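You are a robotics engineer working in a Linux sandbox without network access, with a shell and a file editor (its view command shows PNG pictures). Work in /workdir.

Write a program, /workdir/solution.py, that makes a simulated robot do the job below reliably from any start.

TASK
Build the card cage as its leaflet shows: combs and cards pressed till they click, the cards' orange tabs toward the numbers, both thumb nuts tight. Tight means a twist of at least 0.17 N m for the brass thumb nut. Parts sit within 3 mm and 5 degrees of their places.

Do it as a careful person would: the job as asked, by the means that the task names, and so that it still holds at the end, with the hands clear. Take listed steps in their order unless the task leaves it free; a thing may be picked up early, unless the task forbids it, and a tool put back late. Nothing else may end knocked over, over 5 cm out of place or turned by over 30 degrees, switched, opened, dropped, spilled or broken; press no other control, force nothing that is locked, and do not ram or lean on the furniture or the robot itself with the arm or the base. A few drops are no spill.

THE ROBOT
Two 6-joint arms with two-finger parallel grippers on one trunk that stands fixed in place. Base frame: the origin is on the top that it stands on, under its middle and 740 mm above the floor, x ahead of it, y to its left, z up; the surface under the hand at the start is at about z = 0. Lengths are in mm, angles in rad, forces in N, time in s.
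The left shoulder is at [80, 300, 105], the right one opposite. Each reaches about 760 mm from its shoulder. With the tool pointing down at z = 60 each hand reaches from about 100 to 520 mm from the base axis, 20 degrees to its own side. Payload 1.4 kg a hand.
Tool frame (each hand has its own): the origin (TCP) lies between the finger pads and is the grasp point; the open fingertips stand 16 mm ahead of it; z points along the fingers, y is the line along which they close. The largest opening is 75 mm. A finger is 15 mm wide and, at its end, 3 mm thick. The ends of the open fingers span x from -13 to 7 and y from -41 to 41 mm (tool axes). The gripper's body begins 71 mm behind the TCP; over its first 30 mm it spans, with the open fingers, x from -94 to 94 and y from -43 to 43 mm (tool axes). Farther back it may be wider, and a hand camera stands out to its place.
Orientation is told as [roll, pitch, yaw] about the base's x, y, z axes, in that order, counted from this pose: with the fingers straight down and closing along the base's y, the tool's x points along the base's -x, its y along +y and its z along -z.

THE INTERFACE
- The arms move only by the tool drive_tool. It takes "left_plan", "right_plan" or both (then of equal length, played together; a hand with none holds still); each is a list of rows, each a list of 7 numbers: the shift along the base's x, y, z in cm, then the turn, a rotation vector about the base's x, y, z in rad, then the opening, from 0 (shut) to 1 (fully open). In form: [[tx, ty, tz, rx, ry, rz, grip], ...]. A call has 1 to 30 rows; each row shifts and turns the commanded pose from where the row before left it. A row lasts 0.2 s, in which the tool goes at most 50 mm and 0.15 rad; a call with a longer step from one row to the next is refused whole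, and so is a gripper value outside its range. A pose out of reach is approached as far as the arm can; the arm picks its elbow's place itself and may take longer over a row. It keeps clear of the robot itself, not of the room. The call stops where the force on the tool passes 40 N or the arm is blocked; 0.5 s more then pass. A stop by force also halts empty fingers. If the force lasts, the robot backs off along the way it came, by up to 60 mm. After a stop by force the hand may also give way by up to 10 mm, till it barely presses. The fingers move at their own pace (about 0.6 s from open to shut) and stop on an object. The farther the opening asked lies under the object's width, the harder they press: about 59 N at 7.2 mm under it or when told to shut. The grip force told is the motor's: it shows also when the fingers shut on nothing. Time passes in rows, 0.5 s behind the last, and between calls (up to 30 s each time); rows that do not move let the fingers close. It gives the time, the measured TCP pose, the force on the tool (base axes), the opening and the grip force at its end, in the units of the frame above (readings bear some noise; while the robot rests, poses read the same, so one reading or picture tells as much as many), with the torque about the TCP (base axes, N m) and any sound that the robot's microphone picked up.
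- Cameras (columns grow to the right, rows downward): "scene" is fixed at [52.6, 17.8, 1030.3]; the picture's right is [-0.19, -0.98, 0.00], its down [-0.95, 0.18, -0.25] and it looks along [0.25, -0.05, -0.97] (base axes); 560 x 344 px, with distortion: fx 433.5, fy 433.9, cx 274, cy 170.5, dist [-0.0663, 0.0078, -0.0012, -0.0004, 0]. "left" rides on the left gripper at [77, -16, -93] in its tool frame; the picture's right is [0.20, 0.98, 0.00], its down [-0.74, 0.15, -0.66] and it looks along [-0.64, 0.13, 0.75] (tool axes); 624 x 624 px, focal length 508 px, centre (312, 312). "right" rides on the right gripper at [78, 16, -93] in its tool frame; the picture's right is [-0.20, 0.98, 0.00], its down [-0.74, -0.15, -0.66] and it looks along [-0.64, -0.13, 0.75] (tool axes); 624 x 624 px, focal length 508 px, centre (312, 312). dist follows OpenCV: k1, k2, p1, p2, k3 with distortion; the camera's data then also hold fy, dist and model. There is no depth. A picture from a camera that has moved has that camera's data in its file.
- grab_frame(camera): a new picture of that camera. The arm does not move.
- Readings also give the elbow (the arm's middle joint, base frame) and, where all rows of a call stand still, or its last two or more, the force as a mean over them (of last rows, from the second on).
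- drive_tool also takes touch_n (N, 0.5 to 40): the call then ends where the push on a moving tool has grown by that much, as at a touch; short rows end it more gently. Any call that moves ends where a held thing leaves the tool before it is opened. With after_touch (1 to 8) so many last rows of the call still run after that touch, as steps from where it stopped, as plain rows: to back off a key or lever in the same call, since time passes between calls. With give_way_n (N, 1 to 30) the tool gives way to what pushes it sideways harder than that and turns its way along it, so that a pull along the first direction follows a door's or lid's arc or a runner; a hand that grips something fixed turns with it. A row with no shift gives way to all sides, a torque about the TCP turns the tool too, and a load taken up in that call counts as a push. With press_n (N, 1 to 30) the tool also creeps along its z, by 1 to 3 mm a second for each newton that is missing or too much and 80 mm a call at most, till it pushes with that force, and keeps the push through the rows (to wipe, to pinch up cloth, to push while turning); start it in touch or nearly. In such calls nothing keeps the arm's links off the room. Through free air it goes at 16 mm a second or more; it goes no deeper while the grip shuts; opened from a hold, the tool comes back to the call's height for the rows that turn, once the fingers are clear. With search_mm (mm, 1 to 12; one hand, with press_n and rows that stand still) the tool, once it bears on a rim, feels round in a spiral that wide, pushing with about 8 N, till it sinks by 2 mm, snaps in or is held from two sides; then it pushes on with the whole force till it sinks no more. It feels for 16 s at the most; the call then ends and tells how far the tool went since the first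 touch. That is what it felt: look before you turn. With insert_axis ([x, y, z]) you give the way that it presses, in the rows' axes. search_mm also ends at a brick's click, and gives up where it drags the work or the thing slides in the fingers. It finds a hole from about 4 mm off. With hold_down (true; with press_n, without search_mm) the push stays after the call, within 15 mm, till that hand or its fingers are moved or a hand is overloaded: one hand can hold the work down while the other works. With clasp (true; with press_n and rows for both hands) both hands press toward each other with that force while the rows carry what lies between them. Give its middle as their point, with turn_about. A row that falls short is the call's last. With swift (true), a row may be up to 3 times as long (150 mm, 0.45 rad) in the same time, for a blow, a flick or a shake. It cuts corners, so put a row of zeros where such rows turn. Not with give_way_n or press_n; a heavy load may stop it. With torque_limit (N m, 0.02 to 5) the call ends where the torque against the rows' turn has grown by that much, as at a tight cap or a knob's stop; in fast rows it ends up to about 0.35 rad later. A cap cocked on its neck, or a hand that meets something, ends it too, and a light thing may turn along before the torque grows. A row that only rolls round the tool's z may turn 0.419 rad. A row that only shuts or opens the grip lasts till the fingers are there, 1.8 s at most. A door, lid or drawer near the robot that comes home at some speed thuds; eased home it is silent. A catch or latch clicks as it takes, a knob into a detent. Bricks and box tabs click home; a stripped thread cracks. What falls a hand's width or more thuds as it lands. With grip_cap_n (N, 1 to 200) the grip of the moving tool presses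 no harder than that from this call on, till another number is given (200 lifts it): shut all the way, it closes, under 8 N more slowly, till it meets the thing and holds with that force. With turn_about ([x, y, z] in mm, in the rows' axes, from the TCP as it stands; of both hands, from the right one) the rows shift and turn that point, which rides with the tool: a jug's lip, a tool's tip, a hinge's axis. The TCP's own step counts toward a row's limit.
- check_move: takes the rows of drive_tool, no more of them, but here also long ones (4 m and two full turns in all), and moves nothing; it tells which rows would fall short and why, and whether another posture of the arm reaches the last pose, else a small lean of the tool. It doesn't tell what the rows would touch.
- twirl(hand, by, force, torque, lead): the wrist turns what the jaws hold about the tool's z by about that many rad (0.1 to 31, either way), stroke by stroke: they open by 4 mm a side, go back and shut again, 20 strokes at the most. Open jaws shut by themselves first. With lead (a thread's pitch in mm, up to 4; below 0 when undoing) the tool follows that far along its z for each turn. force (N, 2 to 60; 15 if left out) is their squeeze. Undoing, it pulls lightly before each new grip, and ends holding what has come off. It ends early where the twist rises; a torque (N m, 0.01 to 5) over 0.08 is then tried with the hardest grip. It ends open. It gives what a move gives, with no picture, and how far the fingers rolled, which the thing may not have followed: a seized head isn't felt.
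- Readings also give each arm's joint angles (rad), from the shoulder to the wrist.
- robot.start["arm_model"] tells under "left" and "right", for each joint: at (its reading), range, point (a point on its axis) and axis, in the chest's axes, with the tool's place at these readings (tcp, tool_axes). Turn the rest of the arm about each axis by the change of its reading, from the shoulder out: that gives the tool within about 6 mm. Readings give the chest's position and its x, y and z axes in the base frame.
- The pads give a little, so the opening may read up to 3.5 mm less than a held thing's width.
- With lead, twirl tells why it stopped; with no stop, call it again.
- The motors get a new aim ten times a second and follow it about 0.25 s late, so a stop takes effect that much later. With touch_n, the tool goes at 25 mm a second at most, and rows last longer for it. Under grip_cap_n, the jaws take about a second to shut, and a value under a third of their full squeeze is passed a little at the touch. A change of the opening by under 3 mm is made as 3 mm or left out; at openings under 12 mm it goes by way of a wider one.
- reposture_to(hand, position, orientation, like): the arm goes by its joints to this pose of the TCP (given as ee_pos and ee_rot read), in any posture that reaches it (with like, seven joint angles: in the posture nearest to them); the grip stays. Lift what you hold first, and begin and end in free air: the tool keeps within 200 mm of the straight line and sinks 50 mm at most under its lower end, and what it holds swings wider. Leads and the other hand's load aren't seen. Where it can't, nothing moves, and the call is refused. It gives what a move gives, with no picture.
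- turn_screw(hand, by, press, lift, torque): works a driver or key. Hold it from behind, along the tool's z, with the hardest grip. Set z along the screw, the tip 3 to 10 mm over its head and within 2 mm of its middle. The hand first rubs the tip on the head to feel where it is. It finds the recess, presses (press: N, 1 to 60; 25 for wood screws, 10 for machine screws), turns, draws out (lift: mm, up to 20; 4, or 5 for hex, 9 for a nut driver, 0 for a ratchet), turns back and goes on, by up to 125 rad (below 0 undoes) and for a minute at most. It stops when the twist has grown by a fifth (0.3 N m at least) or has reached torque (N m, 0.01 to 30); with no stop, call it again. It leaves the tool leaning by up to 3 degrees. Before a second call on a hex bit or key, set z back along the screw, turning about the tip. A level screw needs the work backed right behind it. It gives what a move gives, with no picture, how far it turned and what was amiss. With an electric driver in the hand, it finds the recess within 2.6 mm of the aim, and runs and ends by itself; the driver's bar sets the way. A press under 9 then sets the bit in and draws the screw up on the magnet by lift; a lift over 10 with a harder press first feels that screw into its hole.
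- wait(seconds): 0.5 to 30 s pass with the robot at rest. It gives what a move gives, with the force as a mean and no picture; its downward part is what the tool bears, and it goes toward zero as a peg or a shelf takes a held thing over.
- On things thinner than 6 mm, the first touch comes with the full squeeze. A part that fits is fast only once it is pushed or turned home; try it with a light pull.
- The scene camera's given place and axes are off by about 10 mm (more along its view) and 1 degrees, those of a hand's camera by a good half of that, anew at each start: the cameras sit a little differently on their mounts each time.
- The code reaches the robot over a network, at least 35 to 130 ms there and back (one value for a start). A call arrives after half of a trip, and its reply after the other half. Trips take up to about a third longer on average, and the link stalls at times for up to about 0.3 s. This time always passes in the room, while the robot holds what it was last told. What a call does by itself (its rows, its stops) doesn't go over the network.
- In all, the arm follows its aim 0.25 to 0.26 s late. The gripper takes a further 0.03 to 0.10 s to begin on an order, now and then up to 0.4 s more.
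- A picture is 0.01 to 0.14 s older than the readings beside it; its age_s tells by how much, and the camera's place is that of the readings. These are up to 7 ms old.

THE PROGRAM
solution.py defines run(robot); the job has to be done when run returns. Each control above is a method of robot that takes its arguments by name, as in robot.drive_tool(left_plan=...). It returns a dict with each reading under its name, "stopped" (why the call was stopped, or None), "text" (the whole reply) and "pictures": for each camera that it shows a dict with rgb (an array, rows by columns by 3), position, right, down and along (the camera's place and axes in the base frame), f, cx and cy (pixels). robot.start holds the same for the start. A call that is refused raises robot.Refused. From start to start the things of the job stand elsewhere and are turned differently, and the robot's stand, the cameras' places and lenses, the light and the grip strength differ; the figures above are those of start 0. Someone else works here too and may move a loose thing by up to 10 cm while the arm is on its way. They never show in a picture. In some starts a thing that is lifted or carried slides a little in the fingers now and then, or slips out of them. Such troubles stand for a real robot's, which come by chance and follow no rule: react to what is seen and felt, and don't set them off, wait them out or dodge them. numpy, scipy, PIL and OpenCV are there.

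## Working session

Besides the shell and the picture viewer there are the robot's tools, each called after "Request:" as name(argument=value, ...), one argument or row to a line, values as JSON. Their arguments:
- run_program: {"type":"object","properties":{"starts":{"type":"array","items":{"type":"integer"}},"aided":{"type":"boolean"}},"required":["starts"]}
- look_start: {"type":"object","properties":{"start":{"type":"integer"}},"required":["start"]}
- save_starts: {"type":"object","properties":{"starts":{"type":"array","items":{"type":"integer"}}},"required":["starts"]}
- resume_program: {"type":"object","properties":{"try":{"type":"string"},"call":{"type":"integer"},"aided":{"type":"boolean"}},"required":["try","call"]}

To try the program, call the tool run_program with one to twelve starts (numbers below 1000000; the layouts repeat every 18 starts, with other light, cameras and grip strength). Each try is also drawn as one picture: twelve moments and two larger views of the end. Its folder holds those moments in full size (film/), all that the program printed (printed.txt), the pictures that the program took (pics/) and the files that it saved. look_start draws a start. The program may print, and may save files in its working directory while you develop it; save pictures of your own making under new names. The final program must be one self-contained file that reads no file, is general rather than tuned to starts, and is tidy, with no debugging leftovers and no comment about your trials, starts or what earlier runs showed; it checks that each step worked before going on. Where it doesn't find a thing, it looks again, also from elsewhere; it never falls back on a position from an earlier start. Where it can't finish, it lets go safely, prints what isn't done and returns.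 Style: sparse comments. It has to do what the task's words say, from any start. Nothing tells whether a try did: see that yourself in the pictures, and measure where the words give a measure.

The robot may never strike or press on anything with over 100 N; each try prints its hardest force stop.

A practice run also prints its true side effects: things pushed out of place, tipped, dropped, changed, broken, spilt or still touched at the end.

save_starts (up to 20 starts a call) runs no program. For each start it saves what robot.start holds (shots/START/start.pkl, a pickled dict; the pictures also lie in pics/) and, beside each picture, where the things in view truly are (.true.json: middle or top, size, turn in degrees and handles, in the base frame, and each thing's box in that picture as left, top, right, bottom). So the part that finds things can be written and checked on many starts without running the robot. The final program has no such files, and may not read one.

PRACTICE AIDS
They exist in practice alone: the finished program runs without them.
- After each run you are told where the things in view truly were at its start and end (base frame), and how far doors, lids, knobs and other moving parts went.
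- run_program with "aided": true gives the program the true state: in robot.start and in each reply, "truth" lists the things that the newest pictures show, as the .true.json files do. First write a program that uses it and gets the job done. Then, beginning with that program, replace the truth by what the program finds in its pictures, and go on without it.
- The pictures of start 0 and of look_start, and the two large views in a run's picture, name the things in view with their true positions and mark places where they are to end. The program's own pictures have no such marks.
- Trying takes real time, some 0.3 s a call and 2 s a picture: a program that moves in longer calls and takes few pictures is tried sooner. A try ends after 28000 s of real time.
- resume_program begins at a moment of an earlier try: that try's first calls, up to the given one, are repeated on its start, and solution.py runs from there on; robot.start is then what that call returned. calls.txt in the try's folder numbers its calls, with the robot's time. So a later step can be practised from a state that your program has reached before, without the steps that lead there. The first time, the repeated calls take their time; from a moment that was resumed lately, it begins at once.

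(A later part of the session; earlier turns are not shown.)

```bash
cd /workdir && cat lib/h_cell.py lib/i_kinds.py; ls runs | tail -20
```

```text
# ---------------------------------------------------------------- the work cell

FRAME, PART = slice(0, 6), slice(6, 12)
PARK = {side: np.array([.1 * sign, -.4, .35, 1.2, 0, 0]) for side, sign in SIGN.items()}


def block(x, y, z):
    V = box(x, y, z)
    return T(p=V.mean(0)), np.ptp(V, axis=0) / 2


class Cell:
    """The robot and what it knows of the room.

    A Kalman filter joins the errors of the cage's pose, of the pose of the part in work, and of both arms.
    """

    def __init__(self, robot):
        self.robot, self.things, self.cage, self.part = robot, [Thing('trunk', TRUNK, T())], None, None
        arm = np.r_[np.full(6, .03), 8, 8, 3, np.full(3, .6), np.full(3, .003), PLAY]
        self.state, self.cov = np.zeros(54), np.diag(np.r_[np.ones(12), arm, arm] ** 2)
        self.arms = [Arm(self, side, 12 + 21 * k) for k, side in enumerate(SIGN)]
        self.unseen = [block((130, 900), (-900, 900), (0, 85)), block((370, 900), (-900, 900), (0, 275)),
                       block((600, 900), (-900, 900), (0, 1500)), block((-900, 900), (-900, -420), (0, 1500))]

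    def boxes(self, ignore=()):
        return self.unseen + [(thing.M @ M, half) for thing in self.things if thing not in ignore
                              for M, half in thing.shape.bulk]

    def scenery(self, *ignore):
        return [(thing.shape, thing.M) for thing in self.things if thing not in ignore]

    def add(self, thing):
        self.things.append(thing)
        return thing

    def forget(self, which, cov, keep=0.):
        self.state[which] *= keep
        self.cov[which] *= keep
        self.cov[:, which] *= keep
        self.cov[which, which] += (1 - keep ** 2) * cov

    def fix_frame(self):
        """From now on everything is told relative to where the cage is taken to be."""
        self.cov -= self.cov[:, FRAME] @ np.linalg.solve(self.cov[FRAME, FRAME] + spread(.01, 1e-5), self.cov[FRAME])

    def focus(self, part, cov):
        """Makes a part the one in work; its spread is along the tool's axes if it is held."""
        self.part = part
        self.forget(PART, cov)

    def listen(self, reply):
        if self.part and 'snap' in str(reply.get('heard')):
            self.part.clicked = True

    def holder(self, thing):
        return next((arm for arm in self.arms if arm.held is thing), None)

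    def where(self, thing, state):
        arm = self.holder(thing)
        if arm:
            return arm.pose(arm.q, state) @ nudge(T(), state[PART]) @ inv(arm.G)
        return nudge(thing.M, state[FRAME if thing is self.cage else PART])

    def sight(self, view, thing, share=.5, least=12):
        """Fits the cage or the part in work in an arm's newest view, and refines the state."""
        def seen(state):
            return gap(view.C @ inv(view.arm.camera(view.q, state)) @ self.where(thing, state), thing.M)

        view.C = view.arm.camera(view.q)
        H = np.array([seen(self.state + 1e-4 * e) / 1e-4 for e in np.eye(len(self.state))]).T
        S = H @ self.cov @ H.T + spread(.2, .001)
        fit = search(thing.shape, thing.M, S, view, self.scenery(thing))
        d = gap(fit.M, thing.M)
        if fit.share < share or fit.found < least or d @ np.linalg.solve(S, d) > 45:
            return None
        gain = self.cov @ H.T @ np.linalg.inv(S)
        self.state, self.cov = self.state + gain @ d, self.cov - gain @ (S - fit.cov) @ gain.T
        for each in filter(None, (self.cage, self.part)):
            each.M = self.where(each, self.state)
            arm = self.holder(each)
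            if arm:
                arm.G = inv(each.M) @ arm.tool
        self.state[:12] = 0
        view.C, view.covers[:5] = view.arm.camera(view.q), view.arm.covers()
        return fit

    def observe(self, arm):
        """A new view, in which the cage corrects the arm."""
        view = arm.look()
        view.anchor = self.cage.M if self.cage and self.sight(view, self.cage, least=30) else None
        return view

    def shown(self, C, points, scenery):
        """Which points a camera at C would see."""
        local = at(inv(C), points)
        far, _ = cast(scenery, C[:3, 3], unit(points - C[:3, 3]))
        return (np.abs(local[:, :2]).max(1) < .58 * local[:, 2]) & (far > norm(local) - 3)

    def viewpoints(self, arm, points, distance, prefer, ignore=(), passing=()):
        """The best free postures from which an arm's camera sees some points, clear of postures of the other arm."""
        target, options, best = points.mean(0), [], []
        others = [(q, arm.other.width) for q in (arm.other.q, *passing)]
        cases = [(arm.width, other) for other in others] + [(0, None)]
        for turn, steep, roll, far in itertools.product(
                np.arange(16) * PI / 8, (.55, .8, 1.05, 1.3), np.arange(-3, 4) * .45, (.7, 1, 1.3, 1.7, 2.2)):
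            R = Rz(turn) @ Ry(steep) @ [[0, 0, 1], [1, 0, 0], [0, 1, 0]] @ Rz(roll)
            C = T(R @ Rx(-.26), target - R[:, 2] * distance * far)
            q = ik(arm.side, C @ inv(arm.mount))
            if leeway(q) > .03:
                cost = max(far - 1, 5 * (1 - far)) + .5 * abs(steep - 1) + .12 * norm(q - arm.q)
                options.append((cost + prefer(C, q), C))
        scenery = self.scenery(arm.held, *ignore) + arm.other.covers() + [(CAMERA, arm.other.tool)]
        for cost, C in sorted(options, key=first):
            if len(best) == 3 and cost > best[-1][0]:
                break
            q = arm.solve(C @ inv(arm.mount))
            rooms = (arm.clearance([q], width, arm.load, other=other).min() for width, other in cases)
            if leeway(q) > .05 and all(room > 28 for room in rooms):
                shown = self.shown(C, points, scenery + hand_covers(arm.pose(q), arm.width))
                berth = min(arm.berth(q, arm.width, other) for other in others)
                cost += 4 * (1 - shown.mean()) + 2 * ramp(berth, 50, 28)
                best = sorted(best + [(cost, q)] * int(shown.any()), key=first)[:3]
        return [q for _, q in best]

    def aim(self, arm, points, distance, prefer, **options):
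        """Moves an arm's camera to where it sees some points; tells whether it could."""
        for q in self.viewpoints(arm, points, distance, prefer, **options):
            with contextlib.suppress(NoWay):
                arm.move(q)
                return True
        return False

    def glance(self, arm, points, distance, earlier=(), **options):
        """A view of some points, from another side than the earlier views if that can be had; or None."""
        middle = points.mean(0)

        def alike(C, q):
            return sum(max(0, 1 - norm(unit(middle - view.eye) - unit(middle - C[:3, 3])) / .5)
                       * (1 + max(0, 1 - norm(view.q - q))) for view in earlier)

        if not arm.other.held:
            arm.other.park()
        return self.observe(arm) if self.aim(arm, points, distance, alike, **options) else None

    def scan(self, low, high, times, views):
        """Adds views till each spot of a patch of the table, or of low things on it, has been seen so many times."""
        columns = box(*(np.arange(a + 20, b, 40) for a, b in zip(low, high)), np.arange(5, 120, 15))
        solid = [(thing.M @ M, half) for thing in self.things for M, half in thing.shape.bulk]
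        taken = (box_distances(np.c_[columns, np.zeros(len(columns))], solid) < 4).reshape(-1, 8)
        top = (taken * np.arange(1, 9)).max(1)
        points = columns.reshape(-1, 8, 3)[top < 8, top[top < 8]]
        points = points[np.isinf([cast(self.scenery(), p, UP[None])[0][0] for p in points])]
        near = norm(points[:, None] - points) < 150

        def covered(view):
            return self.shown(view.C, points, self.scenery() + view.covers) & (norm(points - view.eye) < 480)

        need = times - sum(map(covered, views), np.zeros(len(points)))
        for arm in sorted(self.arms, key=lambda arm: -norm(arm.q - PARK[arm.side])):
            while (wanted := (need > 0) & (points[:, 1] * SIGN[arm.side] > -20)).any():
                group = near[np.argmax((near @ (need * wanted)) * wanted)] & wanted
                earlier = [view for view in views if self.shown(view.C, points[group], []).mean() > .5]
                need[group] -= .5
                glances = (self.glance(each, points[group], 280, earlier) for each in (arm, arm.other))
                if view := next(filter(None, glances), None):
                    views.append(view)
                    need -= covered(view) * np.where(group, .5, 1)
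        return views


# ---------------------------------------------------------------- kinds of parts

X, Y = np.eye(3)[:2]
Grasp = collections.namedtuple('Grasp', 'cost G width')


def grasps(width, points, closings, approach, pitches, cost=0., depth=16):
    """Tool poses in a part's frame: each point lies `depth` ahead of the TCP, with the tool pitched about it."""
    found = []
    for (k, point), closing, pitch in itertools.product(enumerate(points), closings, pitches):
        R = np.array([np.cross(closing, approach), closing, approach]).T @ Ry(pitch)
        G = T(R, point - depth * R[:, 2] - 6.5 * abs(np.sin(pitch)) * approach * (depth > 15))
        found.append(Grasp(cost + .1 * k + 2 * (pitch - pitches[0]) ** 2, G, width))
    return found


def edge_grasps(depth):
    """Grasps of a card by its upper and lower edge, with the fingertips reaching so far past its plane."""
    return [grasp for s in (1, -1) for width, places in ((63, (-4, -20, 12)), (55.7, (33, -37))) for grasp in
            grasps(width, box(places, [s * depth], [63 - width / 2]), [UP, -UP], s * Y, (0, -.15, .15, -.35), .8)]


def turns(n, span=2 * PI):
    return np.arange(n) * span / n


def likes(n, height=None):
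    """The moves that take a part into itself: n turns, and turning it over if its height is given."""
    upright = [T(Rz(a)) for a in turns(n)]
    return upright + [M @ T(Rx(PI), [0, 0, height]) for M in upright if height]


@dataclasses.dataclass(eq=False)
class Kind:
    """What the parts of one kind share. Heights count from the seat."""
    rests: list  # ways to rest at the start: pose and turns
    doubt: np.ndarray = dataclasses.field(default_factory=lambda: spread([4, 4, 1.], [.015, .015, .05]))
    stand: Shape = None
    lies: list = ()  # steady poses on the bare table
    likes: list = None
    grasps: list = None
    makeshifts: list = ()  # grasps only for picking it up after a fall
    skims: list = ()  # grasps only for picking it off the bare table
    stages: tuple = ()  # heights at which it is lined up, and how closely
    caught: float = 0.  # below this height it is on its way into the seat
    seated: float = 2.2  # below this height it has arrived
    play: float = 3.  # farther beside its seat than this, it stands on the rim
    points: tuple = ((0, 0, 0),)  # what has to meet the cage
    clicks: bool = False


PITCHES = (-.2, -.35, -.05, -.5, .12, -.65, .3, -.8)
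FEW = (-.2, -.5, .12, -.75)
COMB_ON_SIDE = T(Ry(PI / 2), [-17.6, 0, 6])
COMBS = Kind(
    [(T(), turns(60, PI)), (COMB_ON_SIDE, turns(120))], lies=[T(), COMB_ON_SIDE], likes=likes(2),
    grasps=grasps(12, box([0], (0, 14, -14, 42, -42), [18]), [X], -UP, PITCHES)
    + grasps(35.2, box([-4.4], (14, -14, 42, -42, 70, -70, 91, -91), [17.6]), [UP, -UP], -X, FEW)
    + grasps(12, box([0], (42, -42, 14, -14, 70, -70), [16]), [X], UP, FEW, .3),
    makeshifts=grasps(12, box([0], (70, -70, 91, -91), [22]), [X], -UP, FEW, .5),
    stages=((15, 1.2),), caught=7, seated=3, points=((0, PIN_Y, 0), (0, -PIN_Y, 0)), clicks=True)
CARD_KIND = Kind(
    [(T(p=[0, 0, 5]), turns(48))], stand=HOLDER, lies=[T(Rx(PI / 2), [0, 31, 4]), T(Rx(-PI / 2), [0, -31, 2])],
    likes=likes(1),
    grasps=grasps(1.6, box((-2, -14, 12, 26), [0], [45]), [Y, -Y], -UP, PITCHES)
    + grasps(1.6, box([31], [0], (30, 42)), [Y, -Y], -X, FEW, .5),
    makeshifts=grasps(1.6, box([-31], [0], (38, 24)), [Y, -Y], X, FEW, .5)
    + grasps(1.6, box((-4, -20, 12), [0], [12]), [Y, -Y], UP, FEW, .5) + edge_grasps(5),
    skims=edge_grasps(-1),
    stages=((27, 1.5), (10, 1.)), caught=7.5, seated=3, play=1.5, points=((-40, 0, 7), (40, 0, 7)), clicks=True)
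PILLARS = Kind(
    [(T(p=[0, 0, 4]), [0])], stand=PEG, lies=[T()], likes=likes(24, 68.3),
    grasps=grasps(15, box([0], [0], (42, 52, 30)), [Y], -UP, (-.5, -.7, -.9, -1.1), depth=8)
    + grasps(15, box([-5.7], [0], (34, 50, 18)), [Y], -X, (-.2, -.5, .2, .5), .5),
    stages=((90, 1.),), caught=79)
BARS = Kind(
    [(T(p=[0, 0, 6]), turns(60, PI))], spread([4, 4, 4.], [.1, .1, .04]), lies=[T()], likes=likes(2),
    grasps=grasps(20, box([0], (14, -14, 42, -42), [1.6]), [X], -UP, PITCHES)
    + grasps(20, box([0], (42, -42, 70, -70), [6.6]), [X], UP, FEW, .3),
    makeshifts=grasps(20, box([0], (70, -70, 100, -100), [1.6]), [X], -UP, FEW, .5)
    + grasps(8.2, box([-4], (14, -14, 42, -42, 70, -70), [4.1]), [UP, -UP], -X, FEW, .5),
    stages=((22, 1.2),), caught=12, seated=2.5, points=((0, STUD_Y, 0), (0, -STUD_Y, 0)))
NUTS = Kind(
    [(T(), [0])], lies=[T()], likes=likes(24), grasps=grasps(24.8, box([0], [0], [3]), [Y], -UP, (*PITCHES, .45, .6)),
    makeshifts=grasps(24.8, box([0], [0], [3, 5]), [Y], -UP, (-.2, .7, .76, .85))[1:]
    + grasps(24.8, box([0], [0], [11]), [Y], UP, FEW) + grasps(24.8, box([-7], [0], [8.5]), [Y], -X, (0, -.5, .5)),
    stages=((13.5, 1.),), caught=7.5, seated=7.5)
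TRAYS, RESTS = Kind([(T(), turns(9, PI / 2))]), Kind([(T(), turns(12, PI))])

# The leaflet's steps: name, shape, kind and seat.
STEPS = ([('comb', COMB, COMBS, T(p=[x, 0, 0])) for x in (PIN_X, -PIN_X)]
         + [(name + ' card', CARD[name], CARD_KIND, T(p=[0, (3 - k) * PITCH, 5.9])) for k, name in enumerate(CARDS)]
         + [('pillar', PILLAR, PILLARS, T(p=[0, y, 0])) for y in (STUD_Y, -STUD_Y)]
         + [('bar', BAR, BARS, T(p=[0, 0, 68.3]))]
         + [('nut', NUT, NUTS, T(p=[0, y, 76.5])) for y in (STUD_Y, -STUD_Y)])


052_start93
052_start95
052_start99
053_start93
054_start126
054_start127
054_start128
054_start130
054_start133
054_start134
054_start138
054_start143
055_start144
055_start146
055_start148
055_start150
055_start151
055_start152
055_start156
055_start157
```

```bash
cd /workdir && grep -n "PRINT\|CHECKPOINT" runs/055_start157/dev.txt; sed -n 225,300p runs/055_start157/dev.txt | grep -v "^    refine" | cut -c1-220
```

```text
194:CHECKPOINT -1 call 129 time 314.4
279:PRINT trying again: the other hand does not see the comb
394:PRINT trying again: the comb is not home yet
449:PRINT trying again: the other hand does not see the comb
578:CHECKPOINT 0 call 328 time 669.6
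657:CHECKPOINT 1 call 381 time 741.1
739:CHECKPOINT 2 call 429 time 797.2
798:CHECKPOINT 3 call 470 time 846.8
867:CHECKPOINT 4 call 521 time 903.5
944:CHECKPOINT 5 call 562 time 959.2
1005:CHECKPOINT 6 call 603 time 1012.5
1037:PRINT trying again: stopped on the way: stopped in row 6 (left hand): the held thing left the tool; the commanded pose is now the measured one
1187:CHECKPOINT 7 call 705 time 1180.8
1256:CHECKPOINT 8 call 748 time 1233.5
1344:CHECKPOINT 9 call 793 time 1305.0
1413:CHECKPOINT 10 call 837 time 1362.1
1473:CHECKPOINT 11 call 880 time 1411.0
1667:CHECKPOINT 12 call 1050 time 1734.0
1836:CHECKPOINT 13 call 1197 time 2007.7
  pic 55 [150] left comb 212/280 [ 3.6  6.8  8.1  1.5  0.4 -1.3]  
   [151] left drive_tool ['head pan, tilt: [-0.019, 0.946]'] [-0.1  0.3  1.3]
   [152] left drive_tool ['head pan, tilt: [-0.019, 0.946]'] [0.7 0.4 1. ]
   [153] left drive_tool ['head pan, tilt: [-0.019, 0.946]'] [0.7 0.2 0.9]
   [154] left drive_tool ['head pan, tilt: [-0.019, 0.946]'] [0.3 0.5 0.3]
  pic 56 [155] left comb 118/190 [-1.1  0.   0.9 -0.  -0.3 -0.5]  
   [156] left drive_tool ['head pan, tilt: [-0.019, 0.946]'] [-0.2 -1.3  1.1]
   [157] left drive_tool ['head pan, tilt: [-0.019, 0.946]'] [-0.7 -1.3  0.2]
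   [158] left drive_tool ['head pan, tilt: [-0.019, 0.946]'] [1.1 0.3 1.8]
   [159] left drive_tool ['head pan, tilt: [-0.019, 0.946]'] [-0.5 -0.2  0.2]
   [160] left drive_tool ['head pan, tilt: [-0.019, 0.946]'] [0.5 1.  1. ]
< reach_for widths [11.0, 34.2] [201.9 115.9 156.3]
      truth guide comb [195.0, 115.0, 152.0] 176.0 42
   [161] right drive_tool ['head pan, tilt: [-0.019, 0.946]'] [-0.7 -1.1  0. ]
   [162] right drive_tool ['head pan, tilt: [-0.019, 0.946]'] [-0.5 -0.7 -0.2]
   [163] right drive_tool ['head pan, tilt: [-0.019, 0.946]'] [-0.8  0.8 -1.2]
   [164] right drive_tool ['head pan, tilt: [-0.019, 0.946]'] [-0.6  1.   0.1]
  pic 57 [165] left comb 221/278 [-8.  -0.8 -1.   0.1  1.8 -1.4] cage 
< hand_over widths [10.9, 55.2] [171.2 100.4 137.9]
      truth guide comb [195.0, 115.0, 151.0] 176.0 41
> hand_over [165] t=400 real=592 comb [171. 100. 138.]  r 0.0 G[-13 -11  18] z[ 1.  -0.2  0. ] sp20
   [166] left drive_tool ['head pan, tilt: [-0.019, 0.946]'] [ 0.2 -0.6  0.9]
  pic 58 [167] left comb 231/282 [-1.6 -1.3 -1.7 -0.1 -0.6  0.5] cage 
> reach_for [167] t=405 real=600 comb [ 346. -104.  144.] r 0.0 G[-13 -11  18] z[ 1.  -0.2  0. ] sp20
   [168] right drive_tool ['head pan, tilt: [-0.019, 0.946]'] [-0.4 -0.3  0.7]
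  pic 59 [169] right comb None cage 
   [170] right drive_tool ['head pan, tilt: [-0.019, 0.946]'] [-0.9 -0.9  0.3]
   [171] right drive_tool ['head pan, tilt: [-0.019, 0.946]'] [-1.5  1.6 -0.7]
   [172] right drive_tool ['head pan, tilt: [-0.019, 0.946]'] [ 0.8 -0.9  0.9]
  pic 60 [173] right comb None cage 
< reach_for TROUBLE the other hand does not see the comb
< reach_for widths [10.8, 55.2] [ 345.9 -103.6  143.7]
      truth guide comb [367.0, -89.0, 163.0] 175.0 45
< hand_over TROUBLE the other hand does not see the comb
< hand_over widths [10.8, 55.2] [ 345.9 -103.6  143.7]
      truth guide comb [367.0, -89.0, 163.0] 175.0 45
< fit TROUBLE the other hand does not see the comb
> recover [173] t=414 real=609
PRINT trying again: the other hand does not see the comb
> fit [173] t=414 real=609 comb [ 346. -104.  144.] 
> examine [173] t=414 real=609 comb [ 346. -104.  144.]
   [174] right drive_tool ['head pan, tilt: [-0.019, 0.946]'] [-0.1  0.9 -0.4]
   [175] right drive_tool ['head pan, tilt: [-0.019, 0.946]'] [0.1 0.  0.9]
   [176] left drive_tool ['head pan, tilt: [-0.019, 0.946]'] [ 0.1  0.3 -0.4]
   [178] right drive_tool ['head pan, tilt: [-0.019, 0.946]'] [-0.2 -0.8 -0.5]
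   [180] right drive_tool ['head pan, tilt: [-0.019, 0.946]'] [ 0.2  0.1 -1.2]
   [182] right drive_tool ['head pan, tilt: [-0.019, 0.946]'] [0.  0.8 1.3]
```

```bash
cd /workdir && cat dev/log.py dev/pv.py; cat mk
```

```text
DEBUG = False
import os, pickle, time, traceback, glob, sys
LOG = []
T0 = time.time()
_call, _look = Arm.call, Arm.look
_print, _out = print, open('dev.txt', 'w')
def say(*a, **k): _print(*a, **k, file=_out, flush=True)
def print(*a, **k): say('PRINT', *a, **k); _print(*a, **k)
def call(self, control, **kw):
    r = _call(self, control, **kw)
    c = self.cell
    c.truth = r.get('truth') or getattr(c, 'truth', None)
    c.n = getattr(c, 'n', 0) + 1
    c.t = r['time']
    extra = [l for l in r['text'].split('\n') if l and 'joints allow' not in l and not l.startswith(('left_', 'right_', 'time', 'chest', 'stops so far'))]
    if extra or r['stopped']: say('   [%d] %s %s' % (c.n, self.side, control), [e[:150] for e in extra] or r['stopped'], self.force)
    return r
def look(self):
    got = {}
    robot = self.cell.robot
    class R:
        def __getattr__(s, k): return getattr(robot, k)
        def grab_frame(s, **kw):
            got['r'] = robot.grab_frame(**kw); return got['r']
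    self.cell.robot = R()
    snap_log()
    before = self.reading
    try: v = _look(self)
    finally: self.cell.robot = robot
    if os.environ.get('X') or DEBUG: say('    look gap', self.side, dd(self.reading, before), [k for k in got['r'] if k not in ('pictures', 'truth')][:30] if len(LOG) < 1 else '')
    c = self.cell
    c.n = getattr(c, 'n', 0) + 1
    c.truth = got['r'].get('truth') or getattr(c, 'truth', None)
    if got['r'].get('heard'): say('   heard in look', got['r']['heard'])
    pic = dict(v.picture); pic['rgb'] = None
    LOG.append(dict(side=self.side, pic=pic, view=v, cell=c, n=c.n, q=self.q.copy(), width=self.width, truth=got['r'].get('truth'), held=self.held and self.held.name))
    v.index = len(LOG) - 1
    return v
def name_of(shape):
    for k, s in list(CARD.items()) + list(globals().items()):
        if s is shape and k not in ('shape', 's'): return k
    return 'CAGE'
def snap_log():
    if LOG and 'view' in LOG[-1]:
        e = LOG[-1]; v, c = e.pop('view'), e.pop('cell')
        e.update(C=v.C, white=np.array(v.white), covers=[(name_of(s), M) for s, M in v.covers], things=[(name_of(t.shape), t.M.copy(), t is c.part) for t in c.things], combs=(len(c.cage.shape.bulk) - len(CAGE.bulk)) if c.cage else 0)
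_play = Arm.play
def play(self, *a, **k):
    snap_log(); return _play(self, *a, **k)
Arm.call, Arm.look, Arm.play = call, look, play
def save_log():
    snap_log(); pickle.dump(LOG, open('log.pkl', 'wb')); say('real time %.0f cpu %.0f' % (time.time() - T0, time.process_time()))
np.set_printoptions(precision=2, suppress=True, linewidth=200)
def dd(A, B): return gap(A, B) * [1, 1, 1, 57.3, 57.3, 57.3]
WORD = {'red card': 'power', 'black card': 'processor', 'green card': 'memory', 'blue card': 'video', 'yellow card': 'sound', 'white card': 'port', 'nut': 'brass'}
def tru(cell, *words):
    for t in getattr(cell, 'truth', None) or []:
        if any(WORD.get(w, w) in t['name'] for w in words) and (not cell.part or norm(cell.part.centre - t['centre']) < 150): say('      truth', t['name'], t['centre'], t['yaw'], t['tilt'])
_sight = Cell.sight
def sight(self, view, thing, *a, **k):
    M = thing.M; fit = _sight(self, view, thing, *a, **k)
    if thing is not self.cage or not self.part:
        g = getattr(self, 'goal', None); near = g is not None and thing is self.part and norm(g[:2, 3] - thing.M[:2, 3]) < 25
        say('  pic %d [%d] %s %s' % (view.index, self.n, view.arm.side, thing.name), fit and '%d/%d %s' % (fit.found, fit.count, dd(fit.M, M).round(1)),
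            'cage' if getattr(view, 'anchor', None) is not None else '', 'err %s' % dd(thing.M, g).round(1) if near else '')
    return fit
Cell.sight = sight
_refine = refine
def refine(shape, M, *a, **k):
    share, N = _refine(shape, M, *a, **k); say('    refine', name_of(shape), at(N, shape.middle).round(), 'tilt %.0f share %.2f' % (np.degrees(np.arccos(N[2, 2])), share)); return share, N
_hunt = hunt
def hunt(cell, part, views, low, high, *a, **k):
    t = time.process_time(); q, M0 = _hunt(cell, part, views, low, high, *a, **k); M = T() if M0 is None else M0
    tr = {tuple(x['centre']): x['tilt'] for e in LOG[-len(views):] for x in e['truth'] or [] if WORD.get(part.name, part.name) in x['name'] and not any(norm(o.centre - x['centre']) < 22 for o in cell.things if o.name == part.name)}
    say('  HUNT', part.name, 'views', views[0].index, views[-1].index, 'patch', *low.round(), *high.round(), '-> %.2f' % q, at(M, part.shape.middle).round(), 'tilt %.0f' % np.degrees(np.arccos(M[2, 2])), 'truth', tr, 'cpu %.0f' % (time.process_time() - t))
    return q, M0
_wtd = way_to_drag
def way_to_drag(cell, part):
    t = time.process_time(); w = _wtd(cell, part); say('  DRAG', part.name, part.centre.round(), w and (w[0].side, at(w[1][0], FINGERTIP).round(), w[1][0][:3, 2].round(1), [gap(M, w[1][0])[:2].round().astype(int).tolist() for M in w[1][::-4][::-1]]), 'cpu %.0f' % (time.process_time() - t)); return w
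_push = Arm.push
def push(self, force, point):
    r = _push(self, force, point); g = getattr(self.cell, 'goal', None)
    say('    push', force, 'F', self.force, 'T', self.torque, self.held and g is not None and dd(self.held.M, g).round(1)); return r
Arm.push = push
def desc(h): return '%s %.1f G%s z%s sp%d%s' % (h.arm.side[0], h.cost, h.G[:3, 3].round().astype(int), h.G[:3, 2].round(1), h.spare, ' skew %.2f' % h.askew[2, 1] if h.askew[2, 1] else '')
def traced(name):
    f = globals()[name]
    def g(cell, *a, **k):
        say('>', name, '[%d] t=%.0f real=%.0f' % (getattr(cell, 'n', 0), getattr(cell, 't', 0), time.time() - T0), *[desc(x) if isinstance(x, Hold) else '%s %s' % (x.name, x.M is not None and x.centre.round()) if isinstance(x, Thing) else x.side if isinstance(x, Arm) else '' for x in a])
        if name in ('fit', 'tighten'): cell.goal = a[1]
        try: r = f(cell, *a, **k)
        except Trouble as e: say('<', name, 'TROUBLE', e); raise
        finally:
            if name in ('take', 'insert', 'hand_over', 'enter', 'set_down', 'tighten', 'reach_for') and cell.part:
                say('<', name, 'widths', [x.width for x in cell.arms], cell.part.centre.round(1)); tru(cell, cell.part.name)
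        return r
    globals()[name] = g
for _n in ('fit', 'take', 'hand_over', 'set_down', 'insert', 'enter', 'seek', 'recover', 'tighten', 'reach_for', 'lose', 'drag', 'examine'): traced(_n)
_stroke = stroke
def stroke(arm, nut, holds, hard):
    r = _stroke(arm, nut, holds, hard)
    if hard or r: say('  stroke', hard, r, dd(arm.tool, nut.M @ holds[0].G), [t['yaw'] for t in arm.cell.truth or [] if 'brass' in t['name']])
    return r
def named():
    d = {k: v for k, v in globals().items() if isinstance(v, (Shape, Kind, type))}; d.update({'CARD ' + k: v for k, v in CARD.items()}); return d
def checkpoint(cell, parts, k):
    ids = {id(v): n for n, v in named().items()}; ids[id(cell.robot)] = 'robot'
    class P(pickle.Pickler):
        def persistent_id(s, o): return ids.get(id(o))
    P(open('ck_%s.pkl' % k, 'wb')).dump((cell, parts)); say('CHECKPOINT', k, 'call', cell.n, 'time', cell.t); save_log()
def restore(robot, path):
    d = named(); d['robot'] = robot; run_, name = path.split('/')
    class U(pickle.Unpickler):
        def persistent_load(s, n): return d[n]
    return U(open(glob.glob('/workdir/runs/%s*/ck_%s.pkl' % (run_, name))[0], 'rb')).load()
RESUME = None; Shape.sheen = 0.; Thing.started = False; Thing.tries = 0
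_run, _Cell, _explore, _do_step = run, Cell, explore, do_step
def explore(cell):
    parts = _explore(cell); checkpoint(cell, parts, -1); return parts
def do_step(cell, parts, k):
    if k < sum(p.done for p in parts): return
    _do_step(cell, parts, k); checkpoint(cell, parts, k)
def run(robot):
    global explore
    if RESUME:
        c, parts = restore(robot, RESUME)
        def init(cell, robot):
            cell.__dict__.update(c.__dict__)
            for arm in cell.arms: arm.cell = cell
            for thing in cell.things + parts:
                for k, v in vars(Thing('', NUT)).items(): vars(thing).setdefault(k, v)
        Cell.__init__ = init
        def explore(cell): return parts
    try: _run(robot)
    except Exception: say(traceback.format_exc()); _print(traceback.format_exc()[-600:])
    finally: save_log()
"pv.py RUN cols size idx[:zoom].. : logged pictures with the outline of the part in work (green found / magenta not)"
exec(open('/workdir/dev/sv.py').read())
def scene(e):
    cage=CAGE
    for x in (PIN_X,-PIN_X)[:e.get('combs',0)]: cage=cage.joined(COMB,T(p=[x,0,0]))
    return [(cage if n=='CAGE' else shape_of(n),M,w) for n,M,w in e['things']]
def shot(e,zoom=0,all_=False):
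    v=view_of(e); S=scene(e); sc=3 if zoom else 2
    im=cv2.resize(np.clip(v.rgb[:,:,::-1]*135,0,255).astype(np.uint8),None,fx=sc,fy=sc,interpolation=cv2.INTER_CUBIC); c=None
    for k,(s,M,w) in enumerate(S):
        if w or all_ and len(s.P):
            f=Fit(s,M,spread(.01,1e-4),[v],[(a,b) for j,(a,b,_) in enumerate(S) if j!=k],(3,))
            if w: c=v.project(at(M,s.middle)); print(f.found,f.count,end='; ')
            if id(v) in f.trace:
                V,N,r,ww,P=f.trace[id(v)]
                for u,x in zip(V,ww): cv2.circle(im,tuple(np.rint((u+.5)*sc-.5).astype(int)),2,(0,255,0) if x>.5 else (255,0,255),-1)
    if zoom and c is not None: im=cv2.getRectSubPix(im,(zoom*sc,zoom*sc),tuple(np.clip(c,zoom/2,624-zoom/2)*sc))
    return np.ascontiguousarray(im[::-1,::-1])
if sys.argv[0].endswith('pv.py'):
    L=log(sys.argv[1]); A=[a.rstrip('a').split(':')+[0] for a in sys.argv[4:]]
    tile([shot(L[int(a[0])],int(a[1]),s.endswith('a')) for a,s in zip(A,sys.argv[4:])],int(sys.argv[2]),int(sys.argv[3]),labels=sys.argv[4:])
#!/bin/bash
# ./mk [dev files]; LIMIT=seconds for the watchdog of dev builds
cd /workdir
if [ $# -gt 0 ]; then (cat lib/*.py "$@"; sed "s/LIMIT/${LIMIT:-2700}/" dev/dog.py) > solution.py; else cat lib/*.py > solution.py; fi
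python3 -m py_compile solution.py
```

```bash
cd /workdir && sed -n 195,226p runs/055_start157/dev.txt | grep -v "^    refine\|head pan" | cut -c1-200; echo ...; sed -n 300,578p runs/055_start157/dev.txt | grep -v "^    refine\|drive_tool \['head pan, tilt: \[-0.019, 0.946\]'\]" | cut -c1-200
```

```text
real time 473 cpu 94
> fit [129] t=314 real=532 comb [ 85. -48.   9.] 
> take [129] t=314 real=537 comb [ 85. -48.   9.] r 1.9 G[-13 -17  18] z[1.  0.2 0. ] sp14
> reach_for [131] t=355 real=553 comb [ 85. -48.   9.] r 1.9 G[-13 -17  18] z[1.  0.2 0. ] sp14
  pic 51 [134] right comb 148/153 [2.1 3.6 0.6 1.  0.3 0.3]  
  pic 52 [138] right comb 147/147 [ 0.6  0.2  0.8 -0.1  0.4 -0.3]  
< reach_for widths [75.0, 34.3] [ 87.  -45.2   9.5]
      truth guide comb [86.0, -45.0, 6.0] 91.0 90
  pic 53 [145] right comb 87/87 [0.1 0.4 1.9 0.2 0.8 0.4]  
< take widths [75.0, 34.3] [ 86.5 -43.5  48.3]
      truth guide comb [85.0, -43.0, 44.0] 91.0 90
> hand_over [145] t=371 real=564 comb [ 86. -44.  48.]  l 1.1 G[ 0 47 35] z[ 0.  -0.3 -0.9] sp20
  pic 54 [147] right comb 85/87 [-0.  -0.1  0.1 -0.2  0.   0. ]  
> reach_for [147] t=377 real=572 comb [202. 115. 155.] l 1.1 G[ 0 47 35] z[ 0.  -0.3 -0.9] sp20
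  pic 55 [150] left comb 212/280 [ 3.6  6.8  8.1  1.5  0.4 -1.3]  
...
  HUNT comb views 61 64 patch 140.0 -38.0 405.0 228.0 -> 0.87 [290.  83. 204.] tilt 11 truth {(286.0, 84.0, 203.0): 12, (286.0, 84.0, 204.0): 12} cpu 14
  pic 65 [184] left comb 73/89 [-1.9  1.4 -1.9 -0.3  0.4  0.1] cage 
> insert [184] t=430 real=651 left 
  pic 66 [189] right comb 111/221 [ -2.1 -25.1  -8.5  -1.7  -0.1  -3.4] cage err [  2.4 -20.   18.7  -1.2  -0.3  -2.7]
  pic 67 [189] left comb None cage err [  2.4 -20.   18.7  -1.2  -0.3  -2.7]
  pic 68 [195] right comb None cage err [ 1.7 -1.8 19.3 -0.3 -0.6  0.2]
  pic 69 [195] left comb None cage err [ 1.7 -1.8 19.3 -0.3 -0.6  0.2]
  pic 68 [195] right comb None cage err [ 1.7 -1.8 19.3 -0.3 -0.6  0.2]
  pic 69 [195] left comb 67/110 [2.9 2.7 2.1 0.8 1.7 3.3] cage err [ 4.5  0.9 21.3  0.5  1.1  3.5]
  pic 71 [200] left comb 73/110 [ 0.1  0.2 -0.   0.   0.1 -0. ] cage err [ 0.9  1.5 14.1  0.2  0.1  0.3]
  pic 70 [200] right comb None cage err [ 0.9  1.5 14.1  0.2  0.1  0.3]
  pic 73 [206] left comb 78/110 [ 0.1 -0.  -0.  -0.   0.1 -0. ] cage err [-0.9  0.7 15.4 -0.1  0.2 -0.1]
  pic 72 [206] right comb None cage err [-0.9  0.7 15.4 -0.1  0.2 -0.1]
> enter [206] t=475 real=699  
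   [207] left drive_tool ['head pan, tilt: [-0.019, 0.946]', "stopped in row 8 (left hand): the force on the tool changed by as much as was asked; the commanded pose now lies on the row's line, as far
  pic 75 [209] left comb 66/107 [ 0.1  0.6 -1.1  0.7 -0.  -0. ] cage err [ 0.1  0.7  0.4  0.9  0.3 -0.1]
  pic 74 [209] right comb None cage err [ 0.1  0.7  0.4  0.9  0.3 -0.1]
< enter widths [10.8, 75.0] [461.3 -58.2  29.6]
      truth guide comb [458.0, -37.0, 39.0] 90.0 3
    push 10 F [ 1.3 -2.1 12. ] T [-0.04 -0.02 -0.05] [-2.8  5.9 -5.6  2.3  0.8 -0. ]
    push 16 F [ 0.9 -1.1 20.1] T [-0.19  0.   -0.01] [-3.7  6.6 -8.1  2.6  0.5 -0.1]
    push 22 F [-0.2 -2.5 23. ] T [-0.18  0.04  0.01] [ -4.4   9.1 -11.2   3.5   0.4  -0.2]
    push 26 F [-3.  -3.5 24.8] T [-0.24  0.01 -0.05] [ -5.3  11.1 -17.2   4.9   0.2  -0.2]
    push 30 F [ 0.1 -6.6 38. ] T [-0.31 -0.05  0.08] [ -6.9  12.4 -21.9   6.2  -0.6  -0.5]
    push 34 F [-0.6 -6.1 33.3] T [-0.43 -0.04  0.13] [ -6.8  13.3 -22.2   7.3  -1.1  -0.6]
   [216] left drive_tool ['head pan, tilt: [-0.019, 0.946]', 'stopped in row 4 (left hand): the force on the tool passed its limit at 44 N (the readings are from after the stop); the commanded pose is
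    push 37 F [-2.3  1.5 17.4] T [-0.28  0.01  0.03] [  0.9   5.9 -10.6   6.3  -3.9  -0.2]
    push 3 F [-2.   1.7 -0.9] T [-0.04 -0.01 -0.03] [-0.5  8.5 -6.6  6.8 -3.6 -0.2]
  pic 76 [222] right comb None cage err [0. 0. 0. 0. 0. 0.]
  pic 77 [222] left comb 120/187 [-1.7  2.   1.7  0.1  5.4 -0.1] cage err [-1.6  1.9  1.7  0.1  5.3 -0.1]
< insert widths [23.8, 75.0] [461.1 -56.8  30.8]
      truth guide comb [457.0, -34.0, 36.0] 90.0 4
< fit TROUBLE the comb is not home yet
> recover [222] t=503 real=733
PRINT trying again: the comb is not home yet
> fit [222] t=503 real=733 comb [461. -57.  31.] 
> take [222] t=503 real=739 comb [461. -57.  31.] l 1.8 G[ 0 36 36] z[ 0.  -0.4 -0.9] sp24 skew -0.09
> reach_for [223] t=510 real=743 comb [461. -57.  31.] l 1.8 G[ 0 36 36] z[ 0.  -0.4 -0.9] sp24 skew -0.09
  pic 78 [226] left comb 181/251 [-0.8 -1.5  0.1  1.2 -4.8  0.4] cage err [-2.4  0.3  1.8  1.3  0.6  0.3]
  pic 79 [230] left comb 94/142 [ 0.6  0.2 -0.2  2.4  0.3  0.1] cage err [-2.1  0.4  1.5  3.6  0.8  0.4]
< reach_for widths [11.4, 75.0] [459.3 -59.3  30.6]
      truth guide comb [460.0, -34.0, 36.0] 93.0 7
  pic 80 [241] left comb 190/237 [ 2.1  7.8 -3.3  1.4 -2.  -0.9] cage 
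< take widths [11.4, 75.0] [465.1 -39.9  55. ]
      truth guide comb [460.0, -35.0, 79.0] 93.0 7
> hand_over [241] t=527 real=762 comb [465. -40.  55.]  r 0.0 G[-13 -11  18] z[ 1.  -0.2  0. ] sp20
  pic 81 [243] left comb 260/301 [-0.3 -0.1  0.1  0.2 -0.2 -0.1] cage 
> reach_for [243] t=543 real=792 comb [340. -94. 148.] r 0.0 G[-13 -11  18] z[ 1.  -0.2  0. ] sp20
  pic 82 [246] right comb None cage 
  pic 83 [249] right comb None cage 
< reach_for TROUBLE the other hand does not see the comb
< reach_for widths [11.4, 55.0] [340.2 -93.6 147.5]
      truth guide comb [332.0, -77.0, 164.0] 174.0 44
< hand_over TROUBLE the other hand does not see the comb
< hand_over widths [11.4, 55.0] [340.2 -93.6 147.5]
      truth guide comb [332.0, -77.0, 164.0] 174.0 44
< fit TROUBLE the other hand does not see the comb
> recover [249] t=550 real=801
PRINT trying again: the other hand does not see the comb
> fit [251] t=553 real=804 comb [340. -94. 148.] 
> examine [251] t=553 real=804 comb [340. -94. 148.]
  HUNT comb views 84 87 patch 139.0 -34.0 404.0 231.0 -> 0.88 [263. 104. 212.] tilt 9 truth {(262.0, 104.0, 210.0): 9, (262.0, 104.0, 211.0): 9} cpu 15
  pic 88 [262] left comb 71/80 [-0.6 -0.7 -0.5 -0.7  0.1 -0.2] cage 
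> hand_over [262] t=571 real=866 comb [262. 104. 211.]  r 0.0 G[-13 -39  18] z[ 1.  -0.2  0. ] sp20
  pic 89 [265] left comb 64/78 [ 0.  -0.1  0.  -0.1 -0.  -0. ] cage 
> reach_for [265] t=596 real=877 comb [337. -76. 167.] r 0.0 G[-13 -39  18] z[ 1.  -0.2  0. ] sp20
  pic 90 [268] right comb 76/95 [ 0.6 -0.  -1.  -0.2 -0.2 -0.1] cage 
  pic 91 [274] right comb 65/94 [ 0.4  0.4 -0.5 -0.1 -0.  -0.1] cage 
< reach_for widths [11.4, 34.1] [337.9 -76.2 165.4]
      truth guide comb [335.0, -76.0, 166.0] 174.0 44
  pic 92 [283] right comb 62/74 [-0.2 -0.1 -0.6 -0.  -0.2  0.1] cage 
< hand_over widths [32.5, 34.1] [338.8 -76.1 164.6]
      truth guide comb [335.0, -77.0, 166.0] 174.0 44
> hand_over [283] t=616 real=902 comb [339. -76. 165.]  l 1.1 G[ 0 47 35] z[ 0.  -0.3 -0.9] sp20
  pic 93 [285] right comb 72/74 [-0.   0.1 -0.1 -0.  -0.  -0.1] cage 
> reach_for [285] t=618 real=907 comb [240. -33. 165.] l 1.1 G[ 0 47 35] z[ 0.  -0.3 -0.9] sp20
  pic 94 [287] left comb 255/273 [-1.4  2.6  3.1  0.3  0.4 -0.4] cage 
  pic 95 [290] left comb 207/229 [-0.7  0.5  1.3 -0.2  0.1  0. ] cage 
< reach_for widths [11.2, 34.1] [238.5 -32.4 166.4]
      truth guide comb [237.0, -32.0, 165.0] 170.0 50
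  pic 96 [301] left comb 89/99 [-1.6 -0.6 -0.7 -0.5  0.4 -0.4]  
< hand_over widths [11.2, 55.1] [237.7 -33.9 165.4]
      truth guide comb [236.0, -32.0, 165.0] 170.0 50
> insert [301] t=637 real=931 left 
  pic 98 [306] left comb 93/102 [ 0.5  0.3 -0.6  0.6 -0.4 -0.4] cage err [-0.4 -0.8 21.5  2.7 -0.1  0.1]
  pic 97 [306] right comb 174/224 [ 0.2  0.8  0.8  0.3 -0.2 -0. ] cage err [-0.3  0.  22.2  3.1 -0.3  0.2]
  pic 99 [312] right comb 166/212 [ 0.1  0.2 -0.2  0.   0.  -0. ] cage err [-0.9  1.8 12.5  0.1  0.3 -0.1]
  pic 100 [312] left comb 94/107 [ 0.  -0.   0.1 -0.  -0.1  0.1] cage err [-0.9  1.8 12.6  0.1  0.2 -0.1]
  pic 101 [318] right comb 189/211 [ 0.2 -0.   0.3  0.1 -0.  -0. ] cage err [ 0.3 -0.3 16.7 -0.   0.1  0.1]
  pic 102 [318] left comb 94/107 [-0.   0.  -0.1 -0.  -0.   0. ] cage err [ 0.4 -0.3 16.7 -0.   0.1  0.1]
> enter [318] t=656 real=967  
  pic 103 [321] right comb 126/163 [ 0.2  0.1  0.5 -0.1 -0.1  0. ] cage err [ 0.2 -0.4  1.3 -0.2 -0.1  0. ]
  pic 104 [321] left comb 70/108 [-0.1  0.1 -0.2 -0.  -0.   0. ] cage err [ 0.2 -0.4  1.2 -0.2 -0.1  0.1]
< enter widths [11.0, 75.0] [461.3 -58.9  30.3]
      truth guide comb [459.0, -60.0, 31.0] 90.0 0
   [322] left drive_tool ['head pan, tilt: [-0.019, 0.946]', 'heard: snap'] [ 1.9 -0.8 11.4]
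    push 10 F [ 1.9 -0.8 11.4] T [0.02 0.14 0.04] [-1.   0.5 -1.7  0.  -0.  -0. ]
    push 3 F [-2.4  1.4 -0.2] T [-0.24 -0.21 -0.03] [ 0.   0.3  0.4 -0.  -0.2  0.1]
  pic 105 [328] right comb 145/180 [ 0.5 -0.2  0.1  0.  -0.2  0. ] cage err [ 0.5 -0.2  0.1  0.  -0.2  0. ]
  pic 106 [328] left comb 170/241 [-0.7  0.   0.1 -0.1  0.2 -0. ] cage err [ 0.  -0.2  0.3 -0.   0.   0. ]
< insert widths [24.0, 75.0] [461.1 -58.9  29.4]
      truth guide comb [459.0, -60.0, 30.0] 90.0 0
CHECKPOINT 0 call 328 time 669.6
```

```bash
cd /workdir && rm -f tmp/a.png; timeout 200 python3 dev/pv.py 055_start157 3 520 55 56 57 58 59 60
```

```text
166 263; 121 197; 42 102; 49 100; 10 123; 10 124; 
```

View /workdir/tmp/a.png

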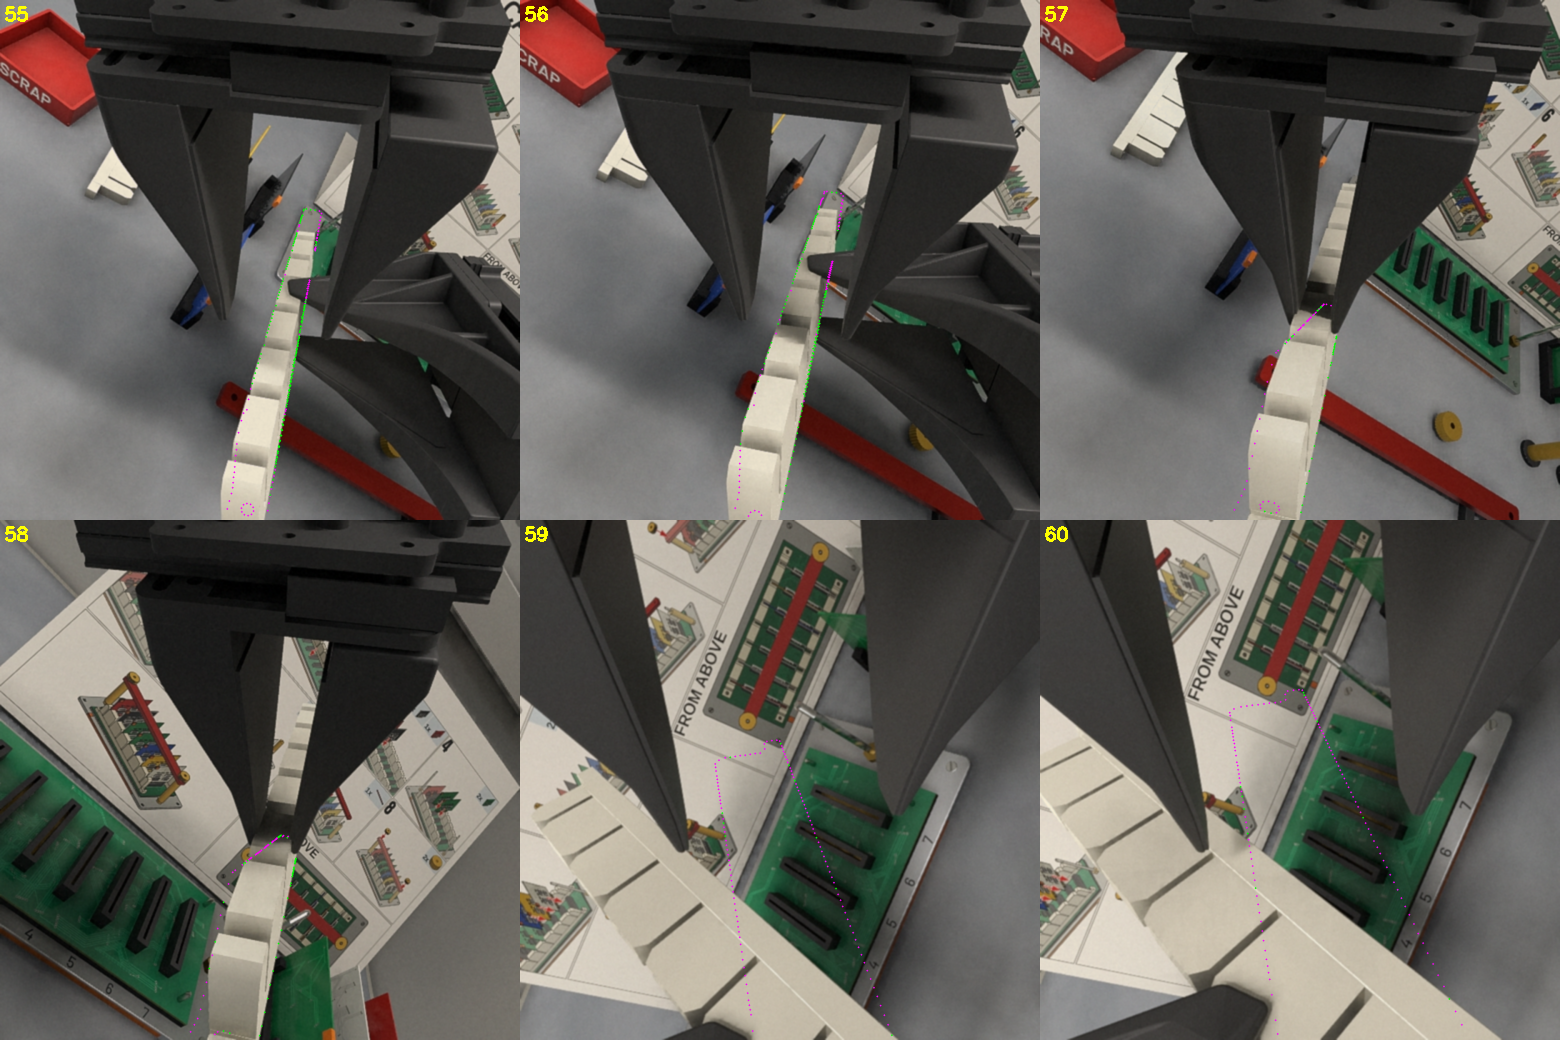

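```bash
cd /workdir && rm -f tmp/a.png; timeout 200 python3 dev/pv.py 055_start157 3 520 65 66 67 68 77 80; cat dev/sv.py
```

```text
72 88; 25 219; 12 108; 58 222; 117 186; 196 252; "survey data loader"
exec(open('/workdir/dev/dv.py').read())
import json
COL = {'power': 'red', 'processor': 'black', 'memory': 'green', 'video': 'blue', 'sound': 'yellow', 'port': 'white'}
def shape_of(name): return CARD.get(name) or globals().get(name)
def view_of(e, white=None):
    p=dict(e['pic']); p['rgb']=cv2.imdecode(p['rgb'],1) if p['rgb'] is not None else cv2.imread(e['file'])[:,:,::-1]
    v=View(p,e['C'],e['white'] if white is None else white,[(shape_of(n),M) for n,M in e['covers']]); v.side=e['side']; v.q=e['q']; return v
def log(run):
    f=glob.glob(f'/workdir/runs/{run}*/log.pkl')[0]; L=pickle.load(open(f,'rb')); files=[p for p in sorted(glob.glob(os.path.dirname(f)+'/pics/*.png'),key=lambda p:int(os.path.basename(p).split('_')[0])) if '/000_' not in p]
    files=[p for p in files if 'scene' not in p]
    if not any('/000_' in p for p in glob.glob(os.path.dirname(f)+'/pics/*.png')) or len(files)==len(L)+1: files=files[-len(L):]
    for e,p in zip(L,files): e['file']=p
    return L
SURVEYS=[os.path.basename(os.path.dirname(f)) for f in sorted(glob.glob('/workdir/runs/02[34]*/cal.pkl'))]
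def true_things(L):
    d={}
    for e in L:
        for t in e['truth'] or []: d[(t['name'],*np.round(np.array(t['centre'])/4))]=t
    cage=[M for n,M,_ in L[-1]['things'] if n=='CAGE'][0]; out=[Thing('cage',CAGE,cage),Thing('trunk',TRUNK,T())]
    for t in d.values():
        pass
    REL = {'processor card': (0, 189), 'sound card': (0, 234), 'video card': (-130, 199), 'port card': (0, -236), 'power card': (0, -281)}
    K=[np.array(t['centre'][:2])-REL[t['name']] for t in d.values() if t['name'] in REL][0]; D=cage@inv(T(p=[*K,BOARD]))
    for t in d.values():
        w=t['name'].split(); R=Rz(np.radians(t['yaw']+90)); M=T(R,[*t['centre'][:2],t['foot_top_z'][0]])
        if w[-1]=='card': out+=[Thing(COL[w[0]],CARD[COL[w[0]]],M,'card'),Thing('holder',HOLDER,M)]
        if w[-1]=='pillar': out+=[Thing('pillar',PILLAR,M,'pillar'),Thing('peg',PEG,M)]
        if w[-1]=='comb':
            if t['tilt']>45: R=R@Ry(PI/2); M=T(R,t['centre']-R@COMB.middle)
            out.append(Thing('comb',COMB,M,'comb'))
        if w[-1]=='bar': out.append(Thing('bar',BAR,T(R,t['centre']-R@BAR.middle),'bar'))
        if w[0]=='brass': out.append(Thing('nut',NUT,M,'nut'))
        if w[0]=='leaflet' and abs(t['centre'][1]-cage[1,3])<200: out.append(Thing('leaflet',LEAFLET,M))
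        if out[-1].kind or w[-1] in('card','pillar','leaflet'): out[-1].t=t
    for t in out[2:]: t.M=D@t.M
    return out
def survey(run):
    L=log(run); white={s:table_white([view_of(e,np.ones(3)) for e in L if e['side']==s][:3]) for s in SIGN}
    views=[view_of(e,white[e['side']]) for e in L[6:]]
    things=true_things(L)
    if os.path.exists('/workdir/tmp/poses.pkl'):
        for t,(n,M) in zip(things,pickle.load(open('/workdir/tmp/poses.pkl','rb')).get(run,[])): t.M=M
    return L,views,things
def overlay(v,things=(),scale=1,gain=120):
    im=np.clip(v.rgb[:,:,::-1]*gain,0,255).astype(np.uint8); im=cv2.resize(im,None,fx=scale,fy=scale,interpolation=cv2.INTER_CUBIC)
    for k,(s,M) in enumerate(things):
        if len(s.P):
            i=outline(v,s,M,things[:k]+things[k+1:])[0]
            for u in v.project(at(M,s.P[i])): cv2.circle(im,tuple(np.rint((u+.5)*scale-.5).astype(int)),scale//2,(255,0,255),-1)
    return np.ascontiguousarray(im[::-1,::-1])
```

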